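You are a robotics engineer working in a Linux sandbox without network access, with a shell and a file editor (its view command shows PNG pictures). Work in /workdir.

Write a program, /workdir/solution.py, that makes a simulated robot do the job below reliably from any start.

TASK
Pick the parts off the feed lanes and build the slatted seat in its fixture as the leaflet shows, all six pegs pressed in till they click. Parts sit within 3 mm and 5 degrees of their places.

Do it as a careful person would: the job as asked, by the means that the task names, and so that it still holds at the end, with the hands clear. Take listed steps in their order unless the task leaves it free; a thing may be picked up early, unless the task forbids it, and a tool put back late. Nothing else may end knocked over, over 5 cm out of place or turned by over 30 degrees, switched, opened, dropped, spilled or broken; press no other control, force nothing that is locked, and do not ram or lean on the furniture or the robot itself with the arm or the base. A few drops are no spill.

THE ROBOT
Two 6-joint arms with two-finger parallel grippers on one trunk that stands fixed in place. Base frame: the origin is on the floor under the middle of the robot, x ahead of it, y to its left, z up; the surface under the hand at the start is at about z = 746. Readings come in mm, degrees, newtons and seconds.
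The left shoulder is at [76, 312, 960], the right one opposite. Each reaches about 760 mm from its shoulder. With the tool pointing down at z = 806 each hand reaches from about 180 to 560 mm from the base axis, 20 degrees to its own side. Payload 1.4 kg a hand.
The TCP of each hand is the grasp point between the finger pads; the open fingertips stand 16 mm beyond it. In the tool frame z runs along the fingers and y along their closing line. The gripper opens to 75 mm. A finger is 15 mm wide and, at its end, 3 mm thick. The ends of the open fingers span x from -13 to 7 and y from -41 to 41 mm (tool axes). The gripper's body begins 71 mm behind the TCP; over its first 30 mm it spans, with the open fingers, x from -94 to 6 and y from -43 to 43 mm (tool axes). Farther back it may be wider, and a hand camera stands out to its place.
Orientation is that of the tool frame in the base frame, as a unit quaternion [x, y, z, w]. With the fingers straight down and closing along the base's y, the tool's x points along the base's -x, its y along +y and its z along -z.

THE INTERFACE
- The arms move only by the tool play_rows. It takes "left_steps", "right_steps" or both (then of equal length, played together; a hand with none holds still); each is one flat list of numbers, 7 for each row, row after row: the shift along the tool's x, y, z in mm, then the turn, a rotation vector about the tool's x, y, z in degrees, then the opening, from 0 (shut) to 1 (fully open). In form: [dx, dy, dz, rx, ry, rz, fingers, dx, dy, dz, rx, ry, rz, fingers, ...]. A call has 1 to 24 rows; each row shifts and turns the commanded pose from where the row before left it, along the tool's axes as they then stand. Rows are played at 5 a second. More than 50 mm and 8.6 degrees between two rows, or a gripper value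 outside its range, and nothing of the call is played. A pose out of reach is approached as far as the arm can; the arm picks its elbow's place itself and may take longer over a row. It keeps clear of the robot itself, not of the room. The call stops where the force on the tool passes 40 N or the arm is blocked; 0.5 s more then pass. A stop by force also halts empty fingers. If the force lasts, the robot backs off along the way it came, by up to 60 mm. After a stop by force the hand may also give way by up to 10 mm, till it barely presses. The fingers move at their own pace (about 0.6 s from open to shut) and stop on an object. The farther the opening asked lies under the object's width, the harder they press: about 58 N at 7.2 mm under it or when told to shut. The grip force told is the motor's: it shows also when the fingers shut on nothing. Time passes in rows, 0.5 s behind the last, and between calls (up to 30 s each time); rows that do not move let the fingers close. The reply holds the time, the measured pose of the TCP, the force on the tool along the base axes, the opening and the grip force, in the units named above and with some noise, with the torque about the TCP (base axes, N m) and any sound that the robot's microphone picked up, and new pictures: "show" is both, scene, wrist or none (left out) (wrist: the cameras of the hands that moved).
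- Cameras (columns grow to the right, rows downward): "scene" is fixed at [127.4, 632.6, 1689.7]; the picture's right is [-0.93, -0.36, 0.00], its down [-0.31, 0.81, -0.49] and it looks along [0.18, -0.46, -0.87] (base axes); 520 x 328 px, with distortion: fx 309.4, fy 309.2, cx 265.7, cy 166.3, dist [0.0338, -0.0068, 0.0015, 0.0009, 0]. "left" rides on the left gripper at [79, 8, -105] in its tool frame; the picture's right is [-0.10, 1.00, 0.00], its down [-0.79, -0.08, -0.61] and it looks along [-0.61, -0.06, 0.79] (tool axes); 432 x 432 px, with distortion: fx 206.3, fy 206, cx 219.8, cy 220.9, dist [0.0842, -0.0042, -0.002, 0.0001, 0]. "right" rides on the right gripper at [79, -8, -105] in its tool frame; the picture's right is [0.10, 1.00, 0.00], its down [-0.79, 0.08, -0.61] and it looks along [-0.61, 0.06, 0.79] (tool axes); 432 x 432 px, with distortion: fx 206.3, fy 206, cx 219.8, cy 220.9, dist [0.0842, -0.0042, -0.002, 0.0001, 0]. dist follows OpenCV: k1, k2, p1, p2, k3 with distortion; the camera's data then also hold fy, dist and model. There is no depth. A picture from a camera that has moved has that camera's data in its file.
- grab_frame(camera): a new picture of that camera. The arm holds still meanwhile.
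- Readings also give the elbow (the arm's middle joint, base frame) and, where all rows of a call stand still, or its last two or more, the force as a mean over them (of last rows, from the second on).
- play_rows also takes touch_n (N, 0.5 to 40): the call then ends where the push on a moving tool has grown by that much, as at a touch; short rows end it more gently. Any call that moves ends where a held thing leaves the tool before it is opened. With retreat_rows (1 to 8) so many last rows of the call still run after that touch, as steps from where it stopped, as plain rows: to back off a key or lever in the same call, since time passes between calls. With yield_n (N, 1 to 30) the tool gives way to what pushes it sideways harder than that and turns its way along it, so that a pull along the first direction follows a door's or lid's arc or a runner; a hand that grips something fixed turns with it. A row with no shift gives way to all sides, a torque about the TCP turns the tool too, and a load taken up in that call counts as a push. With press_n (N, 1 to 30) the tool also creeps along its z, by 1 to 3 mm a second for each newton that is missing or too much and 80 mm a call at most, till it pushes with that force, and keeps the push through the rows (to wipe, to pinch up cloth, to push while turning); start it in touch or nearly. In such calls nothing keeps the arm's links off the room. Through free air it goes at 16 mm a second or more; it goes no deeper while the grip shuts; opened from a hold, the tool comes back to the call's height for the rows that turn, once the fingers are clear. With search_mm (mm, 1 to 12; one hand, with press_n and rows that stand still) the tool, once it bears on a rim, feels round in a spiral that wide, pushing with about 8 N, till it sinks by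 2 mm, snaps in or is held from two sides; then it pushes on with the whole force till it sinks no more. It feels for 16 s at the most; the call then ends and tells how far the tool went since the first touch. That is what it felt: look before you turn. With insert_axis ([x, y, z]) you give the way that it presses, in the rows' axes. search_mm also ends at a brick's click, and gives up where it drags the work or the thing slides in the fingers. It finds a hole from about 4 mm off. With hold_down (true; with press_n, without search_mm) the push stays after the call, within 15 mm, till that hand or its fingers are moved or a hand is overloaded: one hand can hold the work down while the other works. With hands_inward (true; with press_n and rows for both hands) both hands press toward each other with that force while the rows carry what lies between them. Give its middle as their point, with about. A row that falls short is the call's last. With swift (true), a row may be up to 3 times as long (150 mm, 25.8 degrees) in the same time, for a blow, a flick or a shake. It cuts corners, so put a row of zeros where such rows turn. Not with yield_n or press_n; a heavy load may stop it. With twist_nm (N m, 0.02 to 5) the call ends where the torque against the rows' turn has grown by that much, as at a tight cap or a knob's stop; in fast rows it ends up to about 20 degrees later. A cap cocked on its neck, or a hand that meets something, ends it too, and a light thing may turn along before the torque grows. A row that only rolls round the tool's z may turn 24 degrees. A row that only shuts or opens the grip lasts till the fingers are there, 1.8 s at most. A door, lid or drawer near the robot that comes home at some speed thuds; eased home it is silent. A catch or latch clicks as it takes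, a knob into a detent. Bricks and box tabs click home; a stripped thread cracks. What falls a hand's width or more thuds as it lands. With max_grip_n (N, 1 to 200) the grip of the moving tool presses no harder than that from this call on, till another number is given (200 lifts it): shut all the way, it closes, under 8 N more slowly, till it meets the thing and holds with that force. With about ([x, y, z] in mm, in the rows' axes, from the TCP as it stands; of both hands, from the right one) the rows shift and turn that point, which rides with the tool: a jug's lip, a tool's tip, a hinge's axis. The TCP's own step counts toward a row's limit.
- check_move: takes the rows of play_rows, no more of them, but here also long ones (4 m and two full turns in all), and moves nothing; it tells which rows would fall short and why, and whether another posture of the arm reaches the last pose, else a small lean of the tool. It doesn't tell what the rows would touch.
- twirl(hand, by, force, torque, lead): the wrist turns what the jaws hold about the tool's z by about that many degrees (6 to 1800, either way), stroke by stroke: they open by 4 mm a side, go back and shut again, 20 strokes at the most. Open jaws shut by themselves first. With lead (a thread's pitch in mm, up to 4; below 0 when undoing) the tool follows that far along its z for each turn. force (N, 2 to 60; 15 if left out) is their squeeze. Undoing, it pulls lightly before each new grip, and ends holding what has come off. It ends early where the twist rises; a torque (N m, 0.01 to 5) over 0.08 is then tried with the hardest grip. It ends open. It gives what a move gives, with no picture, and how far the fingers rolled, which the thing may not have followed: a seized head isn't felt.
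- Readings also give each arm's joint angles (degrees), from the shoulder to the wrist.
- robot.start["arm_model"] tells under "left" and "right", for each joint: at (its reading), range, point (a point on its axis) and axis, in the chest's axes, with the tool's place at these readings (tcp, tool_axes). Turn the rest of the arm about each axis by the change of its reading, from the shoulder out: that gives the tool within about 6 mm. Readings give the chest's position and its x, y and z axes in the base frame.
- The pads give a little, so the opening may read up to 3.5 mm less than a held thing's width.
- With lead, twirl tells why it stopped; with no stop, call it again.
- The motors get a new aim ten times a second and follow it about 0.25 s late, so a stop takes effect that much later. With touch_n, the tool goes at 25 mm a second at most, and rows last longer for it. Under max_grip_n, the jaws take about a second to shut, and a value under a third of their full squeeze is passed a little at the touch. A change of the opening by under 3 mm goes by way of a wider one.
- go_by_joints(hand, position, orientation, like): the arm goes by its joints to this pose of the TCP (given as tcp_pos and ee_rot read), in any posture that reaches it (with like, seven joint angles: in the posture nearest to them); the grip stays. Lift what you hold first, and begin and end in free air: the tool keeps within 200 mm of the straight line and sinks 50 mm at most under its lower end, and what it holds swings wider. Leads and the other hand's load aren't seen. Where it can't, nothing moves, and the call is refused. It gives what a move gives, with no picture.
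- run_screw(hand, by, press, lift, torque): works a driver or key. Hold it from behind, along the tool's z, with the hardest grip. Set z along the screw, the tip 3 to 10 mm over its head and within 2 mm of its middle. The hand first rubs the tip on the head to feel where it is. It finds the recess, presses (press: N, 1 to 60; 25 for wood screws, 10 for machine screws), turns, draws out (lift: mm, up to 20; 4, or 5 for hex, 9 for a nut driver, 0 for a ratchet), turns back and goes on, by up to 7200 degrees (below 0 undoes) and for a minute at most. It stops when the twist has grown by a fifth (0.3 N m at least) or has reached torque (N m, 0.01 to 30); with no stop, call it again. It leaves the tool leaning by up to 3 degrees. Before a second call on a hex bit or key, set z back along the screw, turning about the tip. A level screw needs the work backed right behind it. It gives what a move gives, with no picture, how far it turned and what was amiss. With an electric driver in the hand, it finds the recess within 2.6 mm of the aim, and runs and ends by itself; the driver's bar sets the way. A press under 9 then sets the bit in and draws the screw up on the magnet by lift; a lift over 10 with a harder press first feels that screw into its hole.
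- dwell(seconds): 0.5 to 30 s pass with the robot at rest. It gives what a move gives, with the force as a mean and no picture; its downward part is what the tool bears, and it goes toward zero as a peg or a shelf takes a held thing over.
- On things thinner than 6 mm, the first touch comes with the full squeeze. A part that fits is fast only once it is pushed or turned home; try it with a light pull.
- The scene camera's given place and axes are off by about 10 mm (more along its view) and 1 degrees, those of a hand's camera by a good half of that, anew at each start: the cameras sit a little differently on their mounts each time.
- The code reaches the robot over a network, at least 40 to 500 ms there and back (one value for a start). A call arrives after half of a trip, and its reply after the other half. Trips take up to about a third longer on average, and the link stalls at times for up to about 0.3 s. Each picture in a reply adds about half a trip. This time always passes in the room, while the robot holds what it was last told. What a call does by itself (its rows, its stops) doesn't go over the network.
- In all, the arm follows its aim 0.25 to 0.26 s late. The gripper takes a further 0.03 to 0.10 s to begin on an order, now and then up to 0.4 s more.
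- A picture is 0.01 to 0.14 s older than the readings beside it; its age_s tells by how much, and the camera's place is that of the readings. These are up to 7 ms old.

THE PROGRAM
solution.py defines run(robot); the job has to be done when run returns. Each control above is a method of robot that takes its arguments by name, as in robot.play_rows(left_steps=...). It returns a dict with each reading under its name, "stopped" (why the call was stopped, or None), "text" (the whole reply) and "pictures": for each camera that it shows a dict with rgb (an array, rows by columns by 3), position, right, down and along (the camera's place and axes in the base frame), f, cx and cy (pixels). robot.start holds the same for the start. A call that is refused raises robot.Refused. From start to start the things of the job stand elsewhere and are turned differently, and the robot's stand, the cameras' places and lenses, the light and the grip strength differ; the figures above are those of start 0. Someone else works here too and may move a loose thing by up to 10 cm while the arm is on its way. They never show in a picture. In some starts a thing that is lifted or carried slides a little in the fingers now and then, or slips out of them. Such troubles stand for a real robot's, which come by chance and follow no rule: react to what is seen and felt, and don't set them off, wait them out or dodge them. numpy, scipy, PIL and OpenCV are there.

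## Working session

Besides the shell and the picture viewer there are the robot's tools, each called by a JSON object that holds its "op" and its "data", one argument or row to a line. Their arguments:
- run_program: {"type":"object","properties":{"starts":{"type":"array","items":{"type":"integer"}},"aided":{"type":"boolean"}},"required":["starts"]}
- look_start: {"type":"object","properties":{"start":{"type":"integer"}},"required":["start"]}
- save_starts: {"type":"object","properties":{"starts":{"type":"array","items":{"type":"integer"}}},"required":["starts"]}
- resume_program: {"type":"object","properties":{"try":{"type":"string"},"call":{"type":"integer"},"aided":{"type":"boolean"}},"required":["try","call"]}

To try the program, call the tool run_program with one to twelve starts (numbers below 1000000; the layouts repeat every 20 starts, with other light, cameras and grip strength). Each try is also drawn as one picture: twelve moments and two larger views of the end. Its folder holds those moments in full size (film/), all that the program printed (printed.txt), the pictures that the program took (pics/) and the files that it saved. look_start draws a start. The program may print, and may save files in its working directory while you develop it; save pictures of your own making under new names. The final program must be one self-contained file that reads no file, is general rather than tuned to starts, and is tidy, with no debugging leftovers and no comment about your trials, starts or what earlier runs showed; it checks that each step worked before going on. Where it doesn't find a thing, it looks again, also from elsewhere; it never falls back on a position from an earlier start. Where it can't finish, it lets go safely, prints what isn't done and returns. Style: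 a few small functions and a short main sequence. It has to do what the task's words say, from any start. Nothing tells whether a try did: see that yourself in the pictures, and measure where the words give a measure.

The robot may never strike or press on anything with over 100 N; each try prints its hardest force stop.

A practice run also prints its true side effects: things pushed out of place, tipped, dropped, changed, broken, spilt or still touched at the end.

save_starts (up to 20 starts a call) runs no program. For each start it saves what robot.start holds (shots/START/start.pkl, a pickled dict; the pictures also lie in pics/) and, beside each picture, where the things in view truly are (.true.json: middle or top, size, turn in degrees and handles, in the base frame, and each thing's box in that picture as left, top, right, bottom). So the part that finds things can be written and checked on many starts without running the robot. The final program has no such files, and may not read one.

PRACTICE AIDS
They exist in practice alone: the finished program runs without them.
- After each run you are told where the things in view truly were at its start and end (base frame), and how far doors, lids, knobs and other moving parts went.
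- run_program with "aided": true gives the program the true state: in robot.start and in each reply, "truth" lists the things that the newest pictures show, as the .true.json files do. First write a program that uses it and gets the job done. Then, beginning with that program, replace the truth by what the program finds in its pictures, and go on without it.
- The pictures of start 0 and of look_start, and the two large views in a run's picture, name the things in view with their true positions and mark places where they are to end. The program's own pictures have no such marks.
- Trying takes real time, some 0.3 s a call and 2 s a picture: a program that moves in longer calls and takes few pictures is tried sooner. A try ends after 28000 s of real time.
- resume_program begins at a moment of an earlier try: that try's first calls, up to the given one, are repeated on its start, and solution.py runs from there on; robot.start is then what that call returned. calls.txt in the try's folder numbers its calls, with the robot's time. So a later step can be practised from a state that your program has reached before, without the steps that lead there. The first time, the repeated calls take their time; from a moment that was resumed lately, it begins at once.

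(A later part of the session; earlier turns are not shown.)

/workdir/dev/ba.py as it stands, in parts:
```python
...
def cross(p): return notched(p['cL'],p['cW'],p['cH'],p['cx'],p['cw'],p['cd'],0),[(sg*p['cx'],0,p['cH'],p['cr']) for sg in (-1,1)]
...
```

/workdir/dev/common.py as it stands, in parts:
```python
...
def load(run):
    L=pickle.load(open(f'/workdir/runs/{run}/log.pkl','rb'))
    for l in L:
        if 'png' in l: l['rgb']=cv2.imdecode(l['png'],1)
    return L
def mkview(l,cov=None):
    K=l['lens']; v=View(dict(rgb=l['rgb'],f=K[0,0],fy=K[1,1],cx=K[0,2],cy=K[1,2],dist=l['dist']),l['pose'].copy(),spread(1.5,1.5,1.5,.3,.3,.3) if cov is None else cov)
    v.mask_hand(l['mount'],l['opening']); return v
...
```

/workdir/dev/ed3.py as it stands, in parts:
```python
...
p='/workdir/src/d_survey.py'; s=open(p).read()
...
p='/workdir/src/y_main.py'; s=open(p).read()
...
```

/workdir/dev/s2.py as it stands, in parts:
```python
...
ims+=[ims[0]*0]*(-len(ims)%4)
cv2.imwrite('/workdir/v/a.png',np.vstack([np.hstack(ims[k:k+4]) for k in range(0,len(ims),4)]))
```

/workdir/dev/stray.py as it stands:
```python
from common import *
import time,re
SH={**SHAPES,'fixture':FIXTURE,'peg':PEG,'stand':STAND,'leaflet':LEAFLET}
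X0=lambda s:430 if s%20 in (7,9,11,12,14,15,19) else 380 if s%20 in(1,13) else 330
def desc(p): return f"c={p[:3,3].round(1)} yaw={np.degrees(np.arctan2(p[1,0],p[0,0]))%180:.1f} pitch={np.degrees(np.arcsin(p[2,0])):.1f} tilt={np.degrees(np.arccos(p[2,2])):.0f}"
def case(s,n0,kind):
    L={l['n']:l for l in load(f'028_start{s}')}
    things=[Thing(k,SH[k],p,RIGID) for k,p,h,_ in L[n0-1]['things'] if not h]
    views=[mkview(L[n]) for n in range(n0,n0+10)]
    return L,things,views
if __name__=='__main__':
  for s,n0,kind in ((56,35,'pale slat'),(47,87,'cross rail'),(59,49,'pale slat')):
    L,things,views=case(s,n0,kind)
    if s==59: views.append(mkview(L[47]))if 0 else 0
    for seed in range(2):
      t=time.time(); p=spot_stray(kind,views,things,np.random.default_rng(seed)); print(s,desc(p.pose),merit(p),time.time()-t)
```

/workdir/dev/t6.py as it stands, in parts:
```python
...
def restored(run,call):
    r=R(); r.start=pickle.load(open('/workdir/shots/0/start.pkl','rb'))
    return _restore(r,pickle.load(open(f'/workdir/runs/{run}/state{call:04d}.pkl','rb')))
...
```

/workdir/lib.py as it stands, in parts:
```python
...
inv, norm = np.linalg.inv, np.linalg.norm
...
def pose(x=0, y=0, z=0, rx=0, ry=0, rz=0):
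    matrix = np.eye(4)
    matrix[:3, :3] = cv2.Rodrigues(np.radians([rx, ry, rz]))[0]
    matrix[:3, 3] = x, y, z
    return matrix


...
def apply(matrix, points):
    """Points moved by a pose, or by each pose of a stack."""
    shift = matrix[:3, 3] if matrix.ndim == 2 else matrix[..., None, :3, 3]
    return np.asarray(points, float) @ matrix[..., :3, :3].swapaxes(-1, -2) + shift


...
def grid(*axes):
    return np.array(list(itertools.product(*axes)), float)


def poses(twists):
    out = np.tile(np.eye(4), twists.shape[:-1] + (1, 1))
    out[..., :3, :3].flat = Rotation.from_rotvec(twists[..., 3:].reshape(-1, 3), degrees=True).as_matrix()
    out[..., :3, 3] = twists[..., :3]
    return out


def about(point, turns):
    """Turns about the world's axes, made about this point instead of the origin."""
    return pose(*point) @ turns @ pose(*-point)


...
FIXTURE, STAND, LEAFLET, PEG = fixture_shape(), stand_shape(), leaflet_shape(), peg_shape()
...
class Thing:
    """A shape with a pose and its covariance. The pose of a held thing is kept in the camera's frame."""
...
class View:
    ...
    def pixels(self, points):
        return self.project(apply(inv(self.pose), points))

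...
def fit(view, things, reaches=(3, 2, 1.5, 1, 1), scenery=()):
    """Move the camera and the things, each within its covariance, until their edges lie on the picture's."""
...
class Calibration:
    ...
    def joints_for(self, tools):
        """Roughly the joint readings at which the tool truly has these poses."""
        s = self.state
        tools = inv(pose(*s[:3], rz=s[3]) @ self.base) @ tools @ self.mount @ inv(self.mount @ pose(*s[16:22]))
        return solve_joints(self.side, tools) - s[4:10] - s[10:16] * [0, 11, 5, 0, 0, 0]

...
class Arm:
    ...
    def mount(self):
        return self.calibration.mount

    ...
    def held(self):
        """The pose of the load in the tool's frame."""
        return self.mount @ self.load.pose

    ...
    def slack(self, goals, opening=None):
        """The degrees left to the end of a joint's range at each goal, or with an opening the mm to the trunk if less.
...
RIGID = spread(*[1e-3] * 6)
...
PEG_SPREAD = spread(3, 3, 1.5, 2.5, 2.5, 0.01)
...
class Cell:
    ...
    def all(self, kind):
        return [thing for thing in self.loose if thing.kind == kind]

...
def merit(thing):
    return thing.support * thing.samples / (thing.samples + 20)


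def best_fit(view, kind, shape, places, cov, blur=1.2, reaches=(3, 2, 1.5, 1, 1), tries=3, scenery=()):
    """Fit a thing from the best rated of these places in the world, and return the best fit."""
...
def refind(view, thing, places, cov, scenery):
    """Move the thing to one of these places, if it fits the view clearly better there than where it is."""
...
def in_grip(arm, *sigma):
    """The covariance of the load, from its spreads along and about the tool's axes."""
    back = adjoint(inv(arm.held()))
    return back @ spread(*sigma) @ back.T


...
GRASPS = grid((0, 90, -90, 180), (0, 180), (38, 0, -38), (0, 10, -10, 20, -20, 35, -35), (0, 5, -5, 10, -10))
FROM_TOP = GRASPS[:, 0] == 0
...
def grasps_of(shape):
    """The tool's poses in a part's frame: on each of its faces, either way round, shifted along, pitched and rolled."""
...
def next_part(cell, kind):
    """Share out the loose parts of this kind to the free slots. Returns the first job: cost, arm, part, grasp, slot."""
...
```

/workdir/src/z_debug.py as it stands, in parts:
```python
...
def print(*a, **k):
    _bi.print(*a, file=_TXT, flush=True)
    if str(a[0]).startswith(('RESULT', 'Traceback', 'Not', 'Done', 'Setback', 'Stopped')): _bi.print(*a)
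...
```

```bash
cd /workdir; cat dev/common.py dev/fake.py dev/sub.py; ls runs/032_start319 | grep -v look | head -40
```

```text
import sys,pickle,numpy as np,cv2
sys.path.insert(0,'/workdir')
import lib
from lib import *
np.set_printoptions(suppress=True,precision=2,linewidth=200)
def load(run):
    L=pickle.load(open(f'/workdir/runs/{run}/log.pkl','rb'))
    for l in L:
        if 'png' in l: l['rgb']=cv2.imdecode(l['png'],1)
    return L
def mkview(l,cov=None):
    K=l['lens']; v=View(dict(rgb=l['rgb'],f=K[0,0],fy=K[1,1],cx=K[0,2],cy=K[1,2],dist=l['dist']),l['pose'].copy(),spread(1.5,1.5,1.5,.3,.3,.3) if cov is None else cov)
    v.mask_hand(l['mount'],l['opening']); return v
def draw(view, things, sc=2):
    im = cv2.resize(view.rgb[..., ::-1].astype('u1'), None, fx=sc, fy=sc, interpolation=cv2.INTER_CUBIC)
    for th in things:
        m = match(view, th, things, 1)
        if m:
            for p, z, w in zip(view.project(apply(view.seen_from(th), m[0])), m[1], m[3]):
                cv2.circle(im, tuple((((p + .5) * sc - .5) * 16).astype(int)), 14, (0, 200, 0) if w > 0 and norm(p - z) < .9 else (0, 0, 255), -1, cv2.LINE_AA, 4)
    return im
import json
def camera_of(p): return pose(*p["position"], *Rotation.from_matrix(np.array([p["right"], p["down"], p["along"]]).T).as_rotvec(degrees=True))
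def nominal_mount(side):
    R=np.array([[-.104*side,.9945,0],[-.79,-.083*side,-.607],[-.604,-.063*side,.794]]).T
    return pose(79,8*side,-105,*Rotation.from_matrix(R).as_rotvec(degrees=True))
def picview(png,opening=75):
    p=json.load(open(png[:-4]+'.json')); p['rgb']=cv2.imread(png)[...,::-1]
    v=View(p,camera_of(p),spread(10,10,10,3,3,3)); v.mask_hand(nominal_mount(1 if 'left' in png else -1),opening); return v
from t6 import *
import lib,glob
lib._save=lambda *a:None; lib._trouble=lambda *a:None; lib._variant=lambda *a:False; lib._true=lambda *a:''
class Fake:
    class Refused(Exception): pass
    def __init__(s,cell,l):
        s.cell=cell; s.at={a.name:a.aim for a in cell.arms}; s.open={a.name:75 for a in cell.arms}; s.l=l; s.w=16.5
        for a in cell.arms: a.robot=s; a.read(s.reply())
    def reply(s):
        r=dict(text='snap' ,stopped=None)
        for n,p in s.at.items(): r.update({n+'_ee_rot':Rotation.from_matrix(p[:3,:3]).as_quat(),n+'_tcp_pos':p[:3,3],n+'_grip_width':s.open[n],n+'_ft_force':[0,0,0]})
        return r
    def play_rows(s,**k):
        for n in s.at:
            for row in np.reshape(k.get(n+'_steps',[]),(-1,7)): s.at[n]=s.at[n]@pose(*row[:6]); s.open[n]=max(row[6]*75,s.w)
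        r=s.reply(); r['text']='snap'*('touch_n' in k); return r
    def grab_frame(s,camera):
        a=[a for a in s.cell.arms if a.name==camera][0]; c=s.at[camera]@a.told_mount; K=s.l['lens']
        return dict(pictures={camera:dict(rgb=s.l['rgb'],f=K[0,0],fy=K[1,1],cx=K[0,2],cy=K[1,2],dist=s.l['dist'],position=c[:3,3],right=c[:3,0],down=c[:3,1],along=c[:3,2])})
def nofit(view,things,*a,**k):
    for t in things: t.support,t.samples=.6,60
lib.fit=nofit; lib.head_missing=lambda *a:False
if __name__=='__main__':
    cell=restored('031_start208',518); f=Fake(cell,load('031_start208')[100]); cell.robot=f
    lib.next_step(cell); lib.next_step(cell); print(len(lib.left_to_do(cell)))
    lib.take_stock=lambda *a:None
    lib.move_peg(cell,cell.all('peg')[-1])
def sub(p, a, b):
    p='/workdir/src/'+p; s=open(p).read(); assert s.count(a)==1, (p, a, s.count(a)); open(p,'w').write(s.replace(a,b))
calls.txt
film
film.png
log.pkl
pics
printed.txt
solution.py
state0052.pkl
state0099.pkl
state0101.pkl
state0153.pkl
state0234.pkl
state0269.pkl
state0306.pkl
state0346.pkl
state0382.pkl
state0424.pkl
state0465.pkl
state0505.pkl
state0532.pkl
state0554.pkl
state0561.pkl
state0593.pkl
state0625.pkl
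state0649.pkl
state0679.pkl
state0701.pkl
state0734.pkl
state0775.pkl
state0810.pkl
state0821.pkl
state0831.pkl
state0882.pkl
state0910.pkl
trace.txt
```

```bash
cd /workdir; cat dev/t6.py | head -30; cat > dev/elb2.py <<'E'
from t6 import *
import lib,glob
base=lib.seat_costs
def mk(w,top):
    def f(cell,arm,tools,width):
        return base(cell,arm,tools,width)+w*np.maximum(top-arm.calibration.joints_for(tools)[...,2],0)
    return f
lib.print=lambda *a,**k:None
for run in sys.argv[1:]:
    for line in open(f'/workdir/runs/{run}/trace.txt'):
        if line.startswith('== checkpoint') and ('slat' in line or 'rail' in line):
            n=int(line.split()[2]); kind=' '.join(line.split()[3:5]); out=f'{run[-3:]} {n} {kind[:7]}'
            for w in (0,0.5):
                cell=restored(run,n); lib.seat_costs=mk(w,48)
                if not cell.all(kind): continue
                cost,arm,part,grasp,slot=lib.next_part(cell,kind)
                G=GRASPS[FROM_TOP][norm(grasps_of(part.shape)[FROM_TOP]-grasp,axis=(1,2)).argmin()]
                out+=f' | {cost:5.1f} {arm.name[0]} x={slot[0,3]:.0f} y={slot[1,3]:.0f} {G[1:].astype(int)} elb {arm.calibration.joints_for(slot@grasp)[2]:.0f} slack {arm.slack(slot@grasp,40):.0f}'
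            print(out,flush=True)
E
cd dev; (python3 elb2.py 032_start319 032_start307 032_start314 > /tmp/a.txt &  python3 elb2.py 032_start309 032_start311 032_start312 032_start315 > /tmp/b.txt; wait); cat /tmp/a.txt /tmp/b.txt | awk -F'|' '{if ($2!=$3" ") print}' | cut -c1-200
```

```text
from common import *
import time
src=open('/workdir/src/z_debug.py').read(); exec(src[src.index('def _thing_out'):]); _C=[0]
class R: pass
def restored(run,call):
    r=R(); r.start=pickle.load(open('/workdir/shots/0/start.pkl','rb'))
    return _restore(r,pickle.load(open(f'/workdir/runs/{run}/state{call:04d}.pkl','rb')))
if __name__=='__main__':
  for run,call in (('027_start28',66),('027_start33',44)):
    cell=restored(run,call); peg=in_the_way(cell)[0]
    for step in range(3):
        t=time.time(); costs=np.array([pick_costs(cell,a,peg) for a in cell.arms]); arm,turn,grip=cheapest(costs); a=cell.arms[arm]
        tool=peg.pose@TURNS[turn]@GRIP_POSES[grip]
        print(run,'pick',costs.min().round(1),a.name,turn*10,GRIPS[grip],'room',room(apply(tool,hand_points(a,32)),cell.things(peg)).min().round(1),'z',tool[:3,2],'head-only',costs[...,~ON_SHAFT].min().round(1),round(time.time()-t,1))
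        cell.loose.remove(peg); a.load=Thing('peg',PEG,inv(tool@a.mount)@peg.pose,RIGID,True)
        spots,c=resting_places(cell); goals=spots[:,None]@TURNS; c2=c[:,None]+awkwardness(a,holding(a,goals),32,cell.things()); i=cheapest(c2)
        print('  put',len(spots),c[i[0]].round(1),c2.min().round(1),goals[i][:3,3],goals[i][:3,2],round(time.time()-t,1))
        peg=Thing('peg',PEG,goals[i],RIGID); cell.loose.append(peg); a.load=None
319 52 pale sl |  10.4 l x=116 y=0 [ 0 38  0 -5] elb 40 slack 8 |  10.6 l x=116 y=0 [  0 -38   0   0] elb 54 slack 8
309 872 cross r |   7.4 l x=116 y=0 [  0  38 -20  -5] elb 46 slack 11 |   7.8 l x=116 y=0 [  0  38 -10 -10] elb 48 slack 12
312 170 pale sl |  11.0 l x=116 y=0 [  0 -38   0   0] elb 47 slack 9 |  11.3 l x=116 y=0 [  0 -38   0   0] elb 47 slack 9
312 250 brown s |  19.5 l x=58 y=0 [ 0 38  0  5] elb 44 slack 10 |  19.7 l x=58 y=0 [  0 -38   0  10] elb 91 slack 5
315 404 brown s |  17.7 l x=58 y=0 [ 0 38  0  5] elb 47 slack 11 |  18.4 l x=58 y=0 [ 0 38  0  5] elb 47 slack 11
```

```bash
cd /workdir/dev; sed -i 's/for w in (0,0.5)/for w in (0,0.4)/; s/mk(w,48)/mk(w,57)/' elb2.py; (python3 elb2.py 032_start319 032_start307 032_start314 031_start207 > /tmp/a.txt &  python3 elb2.py 032_start309 032_start311 032_start312 032_start315 > /tmp/b.txt; wait); cat /tmp/a.txt /tmp/b.txt | awk -F'|' '{if ($2!=$3" ") print}' | cut -c1-200
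```

```text
319 52 pale sl |  10.4 l x=116 y=0 [ 0 38  0 -5] elb 40 slack 8 |   4.1 l x=0 y=0 [ 0 38  0  0] elb 84 slack 28
319 269 brown s |   4.1 r x=-58 y=0 [ 0 38  0  0] elb 72 slack 22 |  11.6 l x=-58 y=0 [ 0 38  0 10] elb 88 slack 30
319 306 brown s |  17.9 l x=58 y=0 [ 0 38  0  5] elb 50 slack 13 |  20.6 l x=58 y=0 [  0 -38   0  10] elb 95 slack 4
307 257 brown s |  18.8 l x=58 y=0 [  0  38 -10   5] elb 51 slack 13 |  19.2 l x=58 y=0 [  0 -38   0  10] elb 87 slack 6
307 402 cross r |   6.3 l x=116 y=0 [  0  38 -20  -5] elb 51 slack 13 |   8.5 l x=116 y=0 [  0  38 -20  -5] elb 51 slack 13
307 448 cross r |   6.5 l x=116 y=0 [  0  38 -20  -5] elb 51 slack 13 |   6.7 l x=116 y=0 [  0  38 -35  -5] elb 64 slack 19
314 359 cross r |   5.8 l x=116 y=0 [  0  38 -20  -5] elb 54 slack 14 |   7.1 l x=116 y=0 [  0  38 -20  -5] elb 54 slack 14
207 436 cross r |   0.9 r x=-116 y=0 [ 0 38  0  0] elb 84 slack 28 |   0.9 l x=-116 y=0 [ 0 38  0  0] elb 106 slack 38
207 471 cross r |   6.4 l x=116 y=0 [  0  38 -20  -5] elb 51 slack 13 |   9.0 l x=116 y=0 [  0  38 -20  -5] elb 51 slack 13
309 81 pale sl |  15.5 l x=116 y=0 [  0 -38   0   5] elb 49 slack 9 |  16.5 l x=116 y=0 [  0 -38   0  10] elb 62 slack 9
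309 872 cross r |   7.4 l x=116 y=0 [  0  38 -20  -5] elb 46 slack 11 |   9.2 l x=116 y=0 [  0  38 -20 -10] elb 59 slack 17
311 158 brown s |  11.6 l x=-58 y=0 [ 0 38  0 10] elb 85 slack 28 |   4.1 r x=-58 y=0 [ 0 38  0  0] elb 71 slack 22
311 187 brown s |  12.2 r x=58 y=0 [  0  38 -10   5] elb 50 slack 12 |  13.0 r x=58 y=0 [  0  38 -20   0] elb 56 slack 15
312 170 pale sl |  11.0 l x=116 y=0 [  0 -38   0   0] elb 47 slack 9 |  13.5 l x=116 y=0 [  0 -38   0   5] elb 60 slack 8
312 250 brown s |  19.5 l x=58 y=0 [ 0 38  0  5] elb 44 slack 10 |  19.7 l x=58 y=0 [  0 -38   0  10] elb 91 slack 5
315 207 pale sl |  10.5 l x=116 y=0 [180 -38   0   0] elb 51 slack 8 |   4.3 r x=-116 y=0 [ 0 38  0  0] elb 88 slack 30
315 364 brown s |   4.1 r x=-58 y=0 [ 0 38  0  0] elb 74 slack 23 |  11.6 l x=-58 y=0 [ 0 38  0 10] elb 86 slack 29
315 404 brown s |  17.7 l x=58 y=0 [ 0 38  0  5] elb 47 slack 11 |  20.4 l x=58 y=0 [  0 -38   0  10] elb 93 slack 5
```

```bash
cd /workdir; cat dev/pg11.py; grep -n -E "^(plan|in hand|hover|pushed|felt|! peg|Setback|put down|move peg|Not|RESULT|peg [0-9]|stock)" runs/032_start315/trace.txt | tail -75 | cut -c1-190
```

```text
from stray import *
import lib
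lib.print=lambda *a:None
def test(s,ns):
    o=np.array([X0(s),50,750]); L={l['n']:l for l in load(f'031_start{s}')}; held=None
    for n in ns:
        l=L[n]; v=mkview(l); h=[t for t in l['things'] if t[2]]
        if not h: continue
        things=[Thing(k,SH[k],p,RIGID) for k,p,hh,_ in l['things'] if not hh]
        class A: mount=l['mount']
        arm=A(); 
        if held is None: held=Thing('peg',PEG,h[0][1],RIGID,True); new=True
        arm.held=lambda:arm.mount@held.pose
        if new: held.cov=in_grip(arm,1,.5,1,3,2,1); new=False
        held.cov=held.cov+in_grip(arm,0.4,0.1,0.4,0.7,0.5,0.2)
        tool=v.pose@inv(arm.mount); b=held.pose; t0=time.time()
        refind(v,held,tool@droops(arm.held())@arm.held(),in_grip(arm,.7,.5,.7,3,2,1),things); j=b is not held.pose
        v.cov=RIGID; fit(v,[held],scenery=things)
        w=v.pose@held.pose; c=apply(w,[0,0,-17.5]); t=min((t for t in l['truth'] if t['name']=='brown peg'),key=lambda t:norm(t['centre']-o-c))
        print(s,n,'jump'*j,'err',c-(t['centre']-o),'tilt %.0f true %.0f merit %.2f'%(np.degrees(np.arccos(w[2,2])),t['tilt'],merit(held)),'held',twist(arm.held())[:3],round(time.time()-t0,1))
test(211,range(124,133)); test(208,(25,26)); test(213,(25,26,27)); test(208,(166,167)); test(212,range(135,139)); test(204,range(96,100))
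611:felt [ 0.79 -0.16 13.1  -0.51 -0.23 -0.72] [ 0.5 -1.7  3.2] [ 0.3   0.75 13.1 ]
629:plan [6.43 4.97 3.38] left [253.1   71.71  29.08  -0.52  -1.58  -0.  ] [ 0. 90.] 0 [40.  0.  0.  9.  0.]
641:in hand [-1.16  0.15  0.31  3.02 -0.96 -0.26] 0.7125736542494756 True
649:hover 2.2474508071440202 [ 0.18 -0.53 40.86  0.03  0.05 -0.08] [  -1.4    -0.1     9.5     0.7  -141.36   -2.93]
651:pushed [ 0.99 -0.04 12.53 -0.24 -0.54 -0.15] [-4.5  0.2  8.9]
654:felt [ 0.7  -0.24 13.64 -0.01 -0.87 -0.13] [ 0.5 -1.4  1.3] [ 0.73 -0.11 13.64]
670:plan [6.43 4.97] left [193.02 -43.92  29.    -0.25  -0.23   0.  ] [116.  90.] 0 [40.  0. -3. 12.  0.]
682:in hand [-0.68  0.06  0.78  0.94  0.25 -0.22] 0.714790616890002 False
690:hover 0.9694155263167948 [ 0.25  1.34 40.35  0.1  -0.15  0.01] [  -3.61   -0.14   12.82    0.15 -140.05   -1.15]
692:pushed [15.4  -0.02 28.03 -0.4  -4.43 -0.67] [-6.3  0.3  9.8]
695:felt [16.36  0.21 29.93 -1.79 -5.16 -1.56] [-1.3  0.2  1.3] [14.27 -8.   29.93]
696:! peg not in [16.36  0.21 29.93 -1.79 -5.16 -1.56]
701:hover 0.9694155263167948 [ 0.76  0.6  40.7   0.07 -0.02 -0.01] [  -3.85   -0.39   11.67    0.62 -140.22   -2.61]
703:pushed [12.6   0.73 22.16  0.5  -3.47 -0.34] [-1.3  0.4  4.6]
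706:felt [15.23  0.61 20.68 -4.05  9.13 -0.41] [-0.3 -0.6  2.5] [13.49 -7.09 20.68]
707:! peg not in [15.23  0.61 20.68 -4.05  9.13 -0.41]
712:hover 0.9694155263167948 [-1.21  0.08 39.92  0.06 -0.11  0.01] [  -2.86   -0.37   14.39   -1.39 -127.71   -7.26]
714:pushed [ 8.14  1.45 16.56  0.54 -2.24 -0.12] [-2.4  0.8  4.7]
717:felt [ 9.5   1.58 17.77  0.78 -1.96 -0.08] [-1.   0.3  0. ] [ 9.02 -3.38 17.77]
718:! peg not in [ 9.5   1.58 17.77  0.78 -1.96 -0.08]
723:hover 0.9694155263167948 [ 1.41 -0.16 39.98 -0.11  0.14  0.22] [  -2.52   -0.34   14.43   -1.45 -127.48   -6.86]
725:pushed [10.61  0.7  14.53  0.23 -1.91 -0.22] [-1.7  0.3  2.9]
728:felt [11.97  1.33 15.46  0.28 -1.87 -0.27] [-0.8  0.3  1.2] [11.03 -4.83 15.46]
729:! peg not in [11.97  1.33 15.46  0.28 -1.87 -0.27]
734:hover 0.9694155263167948 [-2.16  1.   39.25 -0.07 -0.05 -0.05] [  -2.49   -0.48   14.38   -1.22 -127.57   -7.13]
736:pushed [ 3.34  2.69 10.17  0.74 -0.84  0.32] [0.4 1.2 2.8]
739:felt [ 5.28  4.09 11.66  0.82 -0.56  0.58] [-0.7  0.2  0.5] [ 6.62  0.91 11.66]
751:Setback: a peg is no longer where it was seen.
767:peg 0.52 [121.48  88.05  49.73  22.14  79.98 -25.3 ]
768:stock [0, 0, 0, 0, 0]
770:plan [  7.92 118.8 ] right [ 203.71 -177.02   28.94    0.05   -0.56    0.02] [-116.  -90.] 20 [30. 15.  3.  9.  0.]
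782:in hand [ 0.54  0.82  1.41  3.69 -0.48 -3.03] 0.5705323785803238 True
790:hover 0.7944586459312789 [ 1.43  0.16 39.25  0.02 -0.03  0.16] [   3.37   -0.13   10.68   18.7  -148.68    4.17]
792:pushed [ 1.3   1.69 14.2   0.2  -0.8   0.11] [-2.1 -2.8  7.9]
795:felt [-0.04  1.02 14.45  0.02 -1.13 -0.34] [-1.9  0.8 -0.4] [-1.02 -0.04 14.45]
811:plan [118.2] left [121.48  88.05  49.73  22.14  79.98 -25.3 ] [116.  90.] 0 [90.  0.  0. 13. 18.]
812:move peg 17.411233095087745 1 0 [90.  0.  0. 13. 18.]
824:in hand [-0.31 -0.35  0.76  2.62 -0.25 -0.71] 0.5353222628764425 False
825:put down 2.5978069914666655 [ 58.    30.    27.   -64.84  64.84  72.01]
845:stock [0, 0, 0, 0, -1]
860:stock [0, 0, 0, 0, -1]
876:stock [0, 0, 0, 0, -1]
878:Setback: no peg was found.
896:stock [0, 0, 0, 0, -1]
912:stock [0, 0, 0, 0, -1]
927:peg 0.43 [ 92.01 -70.22  43.54  66.85  60.8  -76.18]
928:stock [0, 0, 0, 0, 0]
930:plan [18.27] right [ 92.01 -70.22  43.54  66.85  60.8  -76.18] [116.  90.] 180 [-30.  30.   3.  12.   0.]
937:Setback: a peg is no longer where it was seen.
955:stock [0, 0, 0, 0, -1]
971:peg 0.5 [ 91.47 -69.51  41.81  67.07  65.14 -81.55]
972:stock [0, 0, 0, 0, 0]
974:plan [21.89] right [ 91.47 -69.51  41.81  67.07  65.14 -81.55] [116.  90.] 190 [-45.  30.   3.  12.   0.]
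978:Setback: a peg is no longer where it was seen.
994:stock [0, 0, 0, 0, -1]
1009:stock [0, 0, 0, 0, -1]
1024:stock [0, 0, 0, 0, -1]
1026:Setback: no peg was found.
1042:stock [0, 0, 0, 0, -1]
1057:stock [0, 0, 0, 0, -1]
1073:stock [0, 0, 0, 0, -1]
1075:Setback: no peg was found.
1091:stock [0, 0, 0, 0, -1]
1106:stock [0, 0, 0, 0, -1]
1121:stock [0, 0, 0, 0, -1]
1123:Setback: no peg was found.
1139:stock [0, 0, 0, 0, -1]
1155:peg 0.48 [ 90.05 -68.5   43.29  69.7   62.35 -77.07]
1156:stock [0, 0, 0, 0, 0]
1158:plan [23.33] right [ 90.05 -68.5   43.29  69.7   62.35 -77.07] [116.  90.] 180 [-30.  30.   3.  12.   0.]
1162:Setback: a peg is no longer where it was seen.
1179:stock [0, 0, 0, 0, -1]
1196:stock [0, 0, 0, 0, -1]
1211:stock [0, 0, 0, 0, -1]
1213:RESULT time limit
```

```bash
cd /workdir; sed -n 812,832p runs/032_start315/trace.txt | cut -c1-170; cd dev; python3 - <<'E'
from stray import *
L=pickle.load(open('/workdir/runs/032_start315/log.pkl','rb'))
o=np.array([430,50,750]); last=None
for l in L:
    if l['n']<165: continue
    P=[(tuple((np.array(t['centre'])-o).astype(int)),t.get('tilt'),t.get('yaw')) for t in l['truth'] if t['name']=='brown peg' and not (abs(abs(t['centre'][1]-50)-90)<2 and abs(t['centre'][2]-780)<2)]
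    lf=[(t['name'],t.get('centre'),t.get('yaw')) for t in l['truth'] if 'leaf' in t['name']]
    s=str([(list(map(int,p[0])),p[1],p[2]) for p in P])+str(lf)
    if s!=last and l['n']<200: print(l['n'],s)
    last=s
lf=[(l['n'],t.get('centre'),t.get('yaw')) for l in L for t in l['truth'] if 'leaf' in t['name']]
pr=None
for a in lf:
    if a[1:]!=pr: print(a)
    pr=a[1:]
E
```

```text
move peg 17.411233095087745 1 0 [90.  0.  0. 13. 18.]
    settled 4 [-0.28  0.31 -0.43  0.04 -0.28  0.23]
  look187 left t=1379.0 rt=4737 cpu=206 c=1006 innov [ 0.7 -1.  -0.7 -0.   0.1 -0.1] fi0.69/75 st0.99/73 pa0.92/13 pa0.89/75 br0.84/61 si0.87/62 si0.94/53 cr0.86/166 pe0.
peg at [122.17  88.27  48.17  23.64  80.17 -26.42] 0.7440104226459981
    settled 1 [ 1.86 -0.23  1.28  0.25  0.42  0.49]
  look188 left t=1380.7 rt=4739 cpu=206 c=1008 innov [ 0.1 -0.1 -0.7 -0.1  0.1 -0. ] fi0.80/47 st0.96/70 pa0.47/19 pa0.83/74 br0.66/88 si0.85/52 si0.93/46 cr0.83/162 pe0.
peg at [122.1   88.16  48.26  24.    80.57 -26.55] 0.6968532387334123
    settled 3 [ 0.68  0.18  2.1   0.08  0.2  -0.02]
    settled 1 [-0.31  0.24  0.67 -0.08 -0.24 -0.35]
opening 15.2
  refind peg [-1.24  0.46  0.46 -3.61 -3.44 -2.05] 0.54 0.6 
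  look189 left t=1390.2 rt=4812 cpu=207 c=1017 innov [-0.5 -0.8  0.4  0.1 -0.1  0. ] fi0.69/79 st0.92/90 pa0.96/25 pa0.73/75 br0.82/62 si0.81/69 si0.82/60 cr0.85/186 pe0.
in hand [-0.31 -0.35  0.76  2.62 -0.25 -0.71] 0.5353222628764425 False
put down 2.5978069914666655 [ 58.    30.    27.   -64.84  64.84  72.01]
    settled 3 [ 0.48 -1.74  0.14  0.18  0.03  0.1 ]
  refind peg [-0.11  1.35  0.07 -3.92 -0.33  0.26] 0.1 0.18 
  look190 left t=1401.5 rt=4826 cpu=209 c=1023 innov [ 0.7  0.4 -0.1  0.1 -0.1  0.1] fi0.98/14 st0.99/92 pa0.91/68 pa0.49/41 br0.56/72 br0.38/69 si0.61/25 si0.67/34 cr0.6
    settled 2 [ 0.06  0.56  0.79 -0.18 -0.67 -0.17]
  look191 right t=1419.9 rt=4849 cpu=209 c=1034 innov [ 0.5  0.8 -0.  -0.6  0.   0.2] fi0.79/228 st0.98/118 pa0.82/94 pa0.86/34 pa0.62/78 br0.85/46 br0.87/119 si0.82/36 s
  look192 right t=1422.2 rt=4853 cpu=210 c=1036 innov [ 0.4  0.5 -0.2  0.  -0.1  0. ] fi0.82/171 st0.95/91 pa0.91/124 pa0.92/72 pa0.69/64 br0.92/83 br0.88/122 si0.83/100 
  look193 right t=1425.3 rt=4857 cpu=211 c=1038 innov [-0.8  0.8  0.7  0.1 -0.3 -0.1] fi0.97/206 st0.90/91 pa0.77/149 pa0.87/92 pa0.74/61 br0.83/107 br0.95/136 si0.85/127
165 [([203, -176, 12], 0, 3.0), ([108, 97, 48], 82, -126.0)][]
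166 [([203, -176, 12], 0, 3.0), ([108, 97, 48], 82, -126.0)][('leaflet', [810.0, 11.0, 873.0], -91.0)]
170 [([203, -176, 12], 0, 3.0), ([108, 97, 48], 82, -126.0)][]
172 [([203, -176, 12], 0, 3.0), ([108, 97, 48], 82, -126.0)][('leaflet', [810.0, 11.0, 873.0], -91.0)]
180 [([203, -177, 102], 4, 3.0), ([108, 97, 48], 82, -126.0)][('leaflet', [810.0, 11.0, 873.0], -91.0)]
181 [([-112, -92, 98], 2, 91.0), ([108, 97, 48], 82, -126.0)][]
182 [([-117, -90, 75], 1, 92.0), ([108, 97, 48], 82, -126.0)][]
183 [([-116, -90, 44], 2, 92.0), ([108, 98, 48], 82, -127.0)][]
186 [([108, 98, 47], 82, -128.0)][]
187 [([108, 98, 47], 82, -128.0)][('leaflet', [810.0, 11.0, 873.0], -91.0)]
189 [([108, 96, 128], 79, -127.0)][('leaflet', [810.0, 11.0, 873.0], -91.0)]
190 [([60, 15, 54], 100, 3.0)][('leaflet', [810.0, 11.0, 873.0], -91.0)]
191 [([56, 15, 26], 83, -2.0)][]
193 [([56, 15, 26], 83, -2.0)][('leaflet', [810.0, 11.0, 873.0], -91.0)]
197 [([56, 15, 26], 83, -2.0)][]
199 [([56, 15, 26], 83, -2.0)][('leaflet', [810.0, 11.0, 873.0], -91.0)]
(1, [810.0, 11.0, 873.0], -91.0)
```

```bash
cd /workdir; cat vw.py; cd dev; python3 - <<'E'
from stray import *
L={l['n']:l for l in load('032_start315')}
ims=[]
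for n in range(191,206):
    l=L[n]; v=mkview(l); p=v.pixels(np.array([[56,15,26.]]))[0]
    d=norm(np.array([56,15,26])-v.pose[:3,3])
    if 30<p[0]<400 and 30<p[1]<400:
        x,y=p.astype(int); im=cv2.copyMakeBorder(l['rgb'],60,60,60,60,0)[y:y+120,x:x+120,::-1]
        im=cv2.resize(im,None,fx=3,fy=3,interpolation=cv2.INTER_CUBIC); cv2.putText(im,f'{n} d={d:.0f}',(5,20),0,.6,(0,255,0),2); ims.append(im)
print(len(ims))
ims=ims[:8]
while len(ims)%4: ims.append(ims[0]*0)
cv2.imwrite('/workdir/v/a.png',np.vstack([np.hstack(ims[k:k+4]) for k in range(0,len(ims),4)]))
E
```

```text
import sys,cv2,numpy as np
# usage: vw.py out scale cols files...
out,sc,cols=sys.argv[1],float(sys.argv[2]),int(sys.argv[3])
ims=[]
for f in sys.argv[4:]:
    crop=None
    if ':' in f: f,c=f.split(':'); crop=[int(x) for x in c.split(',')]
    im=cv2.imread(f)
    if crop: im=im[crop[1]:crop[3],crop[0]:crop[2]]
    ims.append(cv2.resize(im,None,fx=sc,fy=sc,interpolation=cv2.INTER_CUBIC if sc>1 else cv2.INTER_AREA))
h=max(i.shape[0] for i in ims);w=max(i.shape[1] for i in ims)
rows=(len(ims)+cols-1)//cols
c=np.zeros((rows*h,cols*w,3),np.uint8)
for k,i in enumerate(ims): c[k//cols*h:k//cols*h+i.shape[0],k%cols*w:k%cols*w+i.shape[1]]=i
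cv2.imwrite(out,c)
8
```

View /workdir/v/a.png

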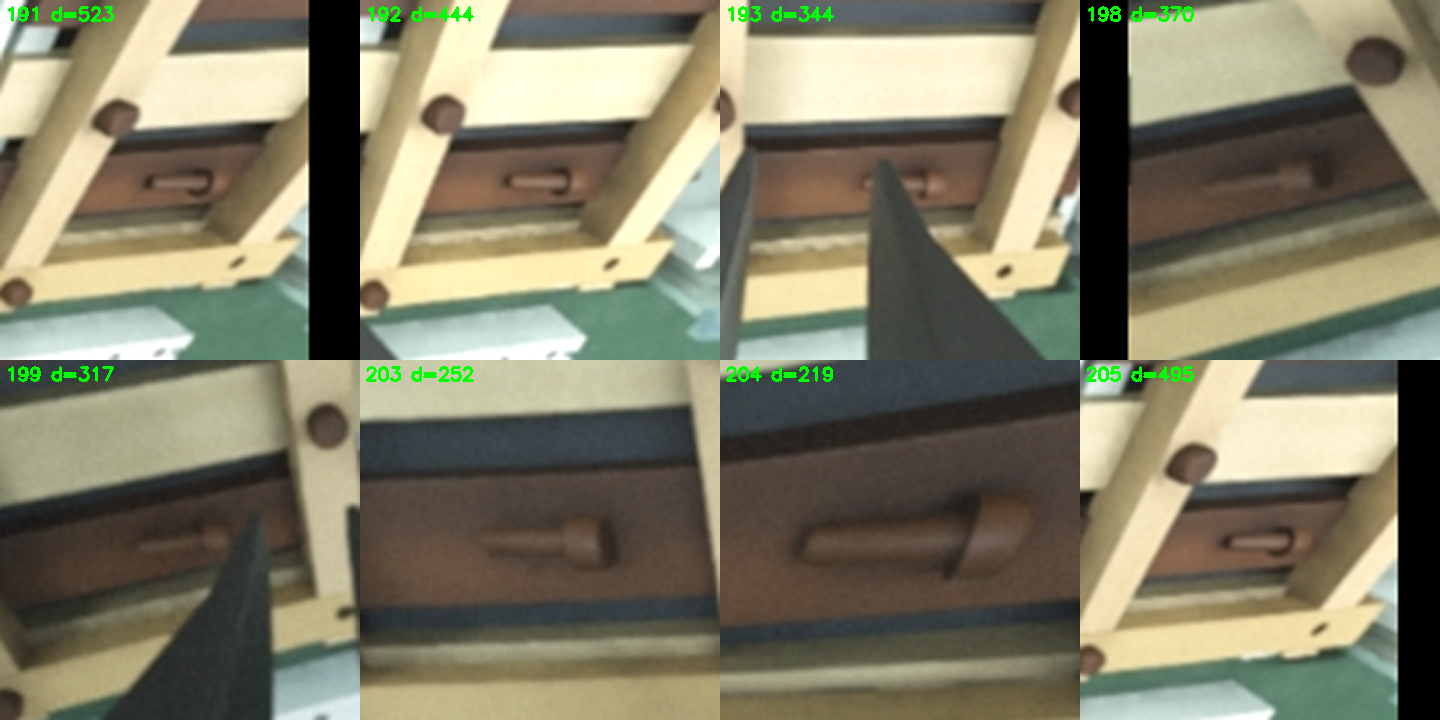

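```bash
cd /workdir/dev; cat > bs.py <<'E'
from stray import *
L={l['n']:l for l in load('032_start315')}
LY=poses(grid(range(-18,19,3),range(-70,71,3),[0],[0],[0],range(0,360,12)))@pose(z=18,ry=-84)
print(len(LY))
for n in (193,196,199,203,204,207,210,217,218):
    l=L[n]; v=mkview(l); things=[Thing(k,SH[k],p,RIGID) for k,p,h,_ in l['things'] if not h]
    for x in (-58,58):
        t=time.time(); places=pose(x,0,9)@LY
        d=norm(np.array([x,0,18])-v.pose[:3,3])
        if d>330: continue
        p=best_fit(v,'peg',PEG,places,PEG_SPREAD/3,scenery=things)
        print(n,x,'d=%.0f'%d,apply(p.pose,[0,0,-17.5]).round(0),p.pose[:3,2].round(2),'%.2f'%merit(p),p.samples,'%.1fs'%(time.time()-t))
E
python3 bs.py
```

```text
18330
193 -58 d=304 [-59. -68.  25.] [-1.  -0.   0.1] 0.35 94 1.6s
196 58 d=327 [ 57. -70.  25.] [-0.99 -0.    0.1 ] 0.00 0 2.0s
199 -58 d=279 [-45.  52.  26.] [0.1  0.99 0.1 ] 0.20 85 1.6s
199 58 d=326 [38. 52. 26.] [0.1  0.99 0.1 ] 0.22 78 1.6s
203 -58 d=263 [-43.  68.  25.] [-0.99  0.    0.11] 0.29 16 1.9s
203 58 d=266 [59. 68. 26.] [0.99 0.01 0.1 ] 0.41 91 1.7s
204 -58 d=205 [-47.  40.  25.] [-0.31 -0.95  0.1 ] 0.00 0 1.7s
204 58 d=223 [ 59. -70.  25.] [0.99 0.01 0.1 ] 0.31 92 1.6s
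207 -58 d=289 [-63. -70.  25.] [ 0.99 -0.01  0.1 ] 0.36 74 1.5s
207 58 d=325 [ 81. -29.  27.] [-0.12 -0.99  0.09] 0.37 49 1.6s
210 58 d=312 [ 57. -70.  25.] [-0.99  0.    0.1 ] 0.00 0 1.7s
217 -58 d=240 [-59. -70.  25.] [-0.99 -0.    0.1 ] 0.00 0 1.8s
217 58 d=225 [70. 69. 25.] [-0.99  0.    0.1 ] 0.30 33 1.7s
218 -58 d=232 [-59.  67.  24.] [-0.99 -0.01  0.1 ] 0.31 51 1.9s
218 58 d=268 [ 79. -52.  26.] [-0.11 -0.99  0.1 ] 0.35 85 1.7s
```

```bash
cd /workdir/dev; cat > pg13.py <<'E'
from stray import *
import lib,glob
lib.print=lambda *a:None
def wide(held,R):
    ways = [(0, 0, 1, 0, 0, 0), (0, 0, 0, 0, 1, 0), (0, 0, 0, *np.cross([0, 1, 0], held[:3, 2]))]
    return about(np.array([0, 0, 10]), poses(grid((0, 2, 4, 6), R, range(-24, 25, 4)) @ ways))
def one(L,n,o,R):
    l=L[n]; v=mkview(l); h=[t for t in l['things'] if t[2]]
    things=[Thing(k,SH[k],p,RIGID) for k,p,hh,_ in l['things'] if not hh]
    class A: mount=l['mount']
    arm=A(); held=Thing('peg',PEG,h[0][1],RIGID,True); arm.held=lambda:arm.mount@held.pose
    held.cov=in_grip(arm,.6,.2,.6,1.5,1,.5)
    tool=v.pose@inv(arm.mount); b=held.pose
    refind(v,held,tool@wide(arm.held(),R)@arm.held(),in_grip(arm,.7,.5,.7,3,2,1),things); j=b is not held.pose
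    v.cov=RIGID; fit(v,[held],scenery=things)
    w=v.pose@held.pose; c=apply(w,[0,0,-17.5]); t=min((t for t in l['truth'] if t['name']=='brown peg'),key=lambda t:norm(t['centre']-o-c))
    return j,norm(c-(t['centre']-o)),np.degrees(np.arccos(w[2,2])),t['tilt'],merit(held)
for s in map(int,sys.argv[1:]):
    L={l['n']:l for l in load(f'032_start{s}')}; o=np.array([X0(s),50,750]); N=0
    for n,l in L.items():
        if any(t[2] and t[0]=='peg' for t in l['things']):
            a=one(L,n,o,range(-15,16,3)); b=one(L,n,o,range(-60,61,4)); N+=1
            if a[0] or b[0] or a[1]>3.5: print(s,n,'J%d err %.1f tilt %.0f/%.0f m %.2f'%a,'| J%d err %.1f tilt %.0f/%.0f m %.2f'%b,flush=True)
    print(s,N,'looks')
E
(python3 pg13.py 309 316 301 308 311 313 > /tmp/a.txt & python3 pg13.py 315 312 319 307 314 317 > /tmp/b.txt; wait); cat /tmp/a.txt /tmp/b.txt
```

```text
309 205 J0 err 4.4 tilt 3/17 m 0.70 | J0 err 4.4 tilt 3/17 m 0.70
309 206 J0 err 3.8 tilt 0/20 m 0.68 | J0 err 3.8 tilt 0/20 m 0.68
309 207 J0 err 4.4 tilt 3/20 m 0.68 | J0 err 4.4 tilt 3/20 m 0.68
309 208 J0 err 3.6 tilt 1/22 m 0.67 | J0 err 3.6 tilt 1/22 m 0.67
309 209 J0 err 4.1 tilt 4/21 m 0.58 | J0 err 4.1 tilt 4/21 m 0.58
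309 210 J0 err 3.5 tilt 0/24 m 0.64 | J0 err 3.5 tilt 0/24 m 0.64
309 211 J0 err 3.9 tilt 3/24 m 0.57 | J0 err 3.9 tilt 3/24 m 0.57
309 29 looks
316 92 J0 err 5.8 tilt 21/1 m 0.32 | J0 err 5.8 tilt 21/1 m 0.32
316 130 J0 err 5.9 tilt 4/24 m 0.54 | J0 err 5.9 tilt 4/24 m 0.54
316 37 looks
301 28 looks
308 26 looks
311 119 J0 err 3.9 tilt 0/1 m 0.67 | J0 err 3.9 tilt 0/1 m 0.67
311 148 J0 err 3.8 tilt 21/16 m 0.67 | J0 err 3.8 tilt 21/16 m 0.67
311 150 J0 err 3.5 tilt 0/12 m 0.62 | J0 err 3.5 tilt 0/12 m 0.62
311 32 looks
313 39 J1 err 0.8 tilt 66/66 m 0.62 | J1 err 0.8 tilt 66/66 m 0.62
313 192 J0 err 0.9 tilt 2/8 m 0.64 | J1 err 0.9 tilt 6/8 m 0.76
313 28 looks
315 151 J0 err 9.4 tilt 6/23 m 0.61 | J0 err 9.4 tilt 6/23 m 0.61
315 152 J0 err 8.5 tilt 0/28 m 0.60 | J0 err 8.5 tilt 0/28 m 0.60
315 153 J0 err 14.5 tilt 10/48 m 0.44 | J0 err 14.5 tilt 10/48 m 0.44
315 154 J0 err 14.5 tilt 1/39 m 0.38 | J0 err 14.5 tilt 1/39 m 0.38
315 155 J0 err 20.2 tilt 2/54 m 0.28 | J0 err 20.2 tilt 2/54 m 0.28
315 156 J0 err 19.8 tilt 0/56 m 0.31 | J0 err 19.8 tilt 0/56 m 0.31
315 157 J0 err 21.1 tilt 2/58 m 0.29 | J1 err 27.8 tilt 42/58 m 0.49
315 158 J0 err 20.8 tilt 0/60 m 0.25 | J1 err 26.2 tilt 33/60 m 0.42
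315 159 J0 err 21.1 tilt 1/60 m 0.26 | J0 err 21.1 tilt 1/60 m 0.26
315 190 J0 err 4.4 tilt 97/100 m 0.13 | J1 err 3.7 tilt 46/100 m 0.27
315 36 looks
312 39 looks
319 28 looks
307 144 J0 err 3.6 tilt 3/3 m 0.66 | J0 err 3.6 tilt 3/3 m 0.66
307 145 J0 err 3.6 tilt 1/1 m 0.63 | J0 err 3.6 tilt 1/1 m 0.63
307 146 J0 err 3.9 tilt 2/2 m 0.63 | J0 err 3.9 tilt 2/2 m 0.63
307 34 looks
314 28 looks
317 99 J0 err 4.3 tilt 16/0 m 0.40 | J0 err 4.3 tilt 16/0 m 0.40
317 28 looks
```

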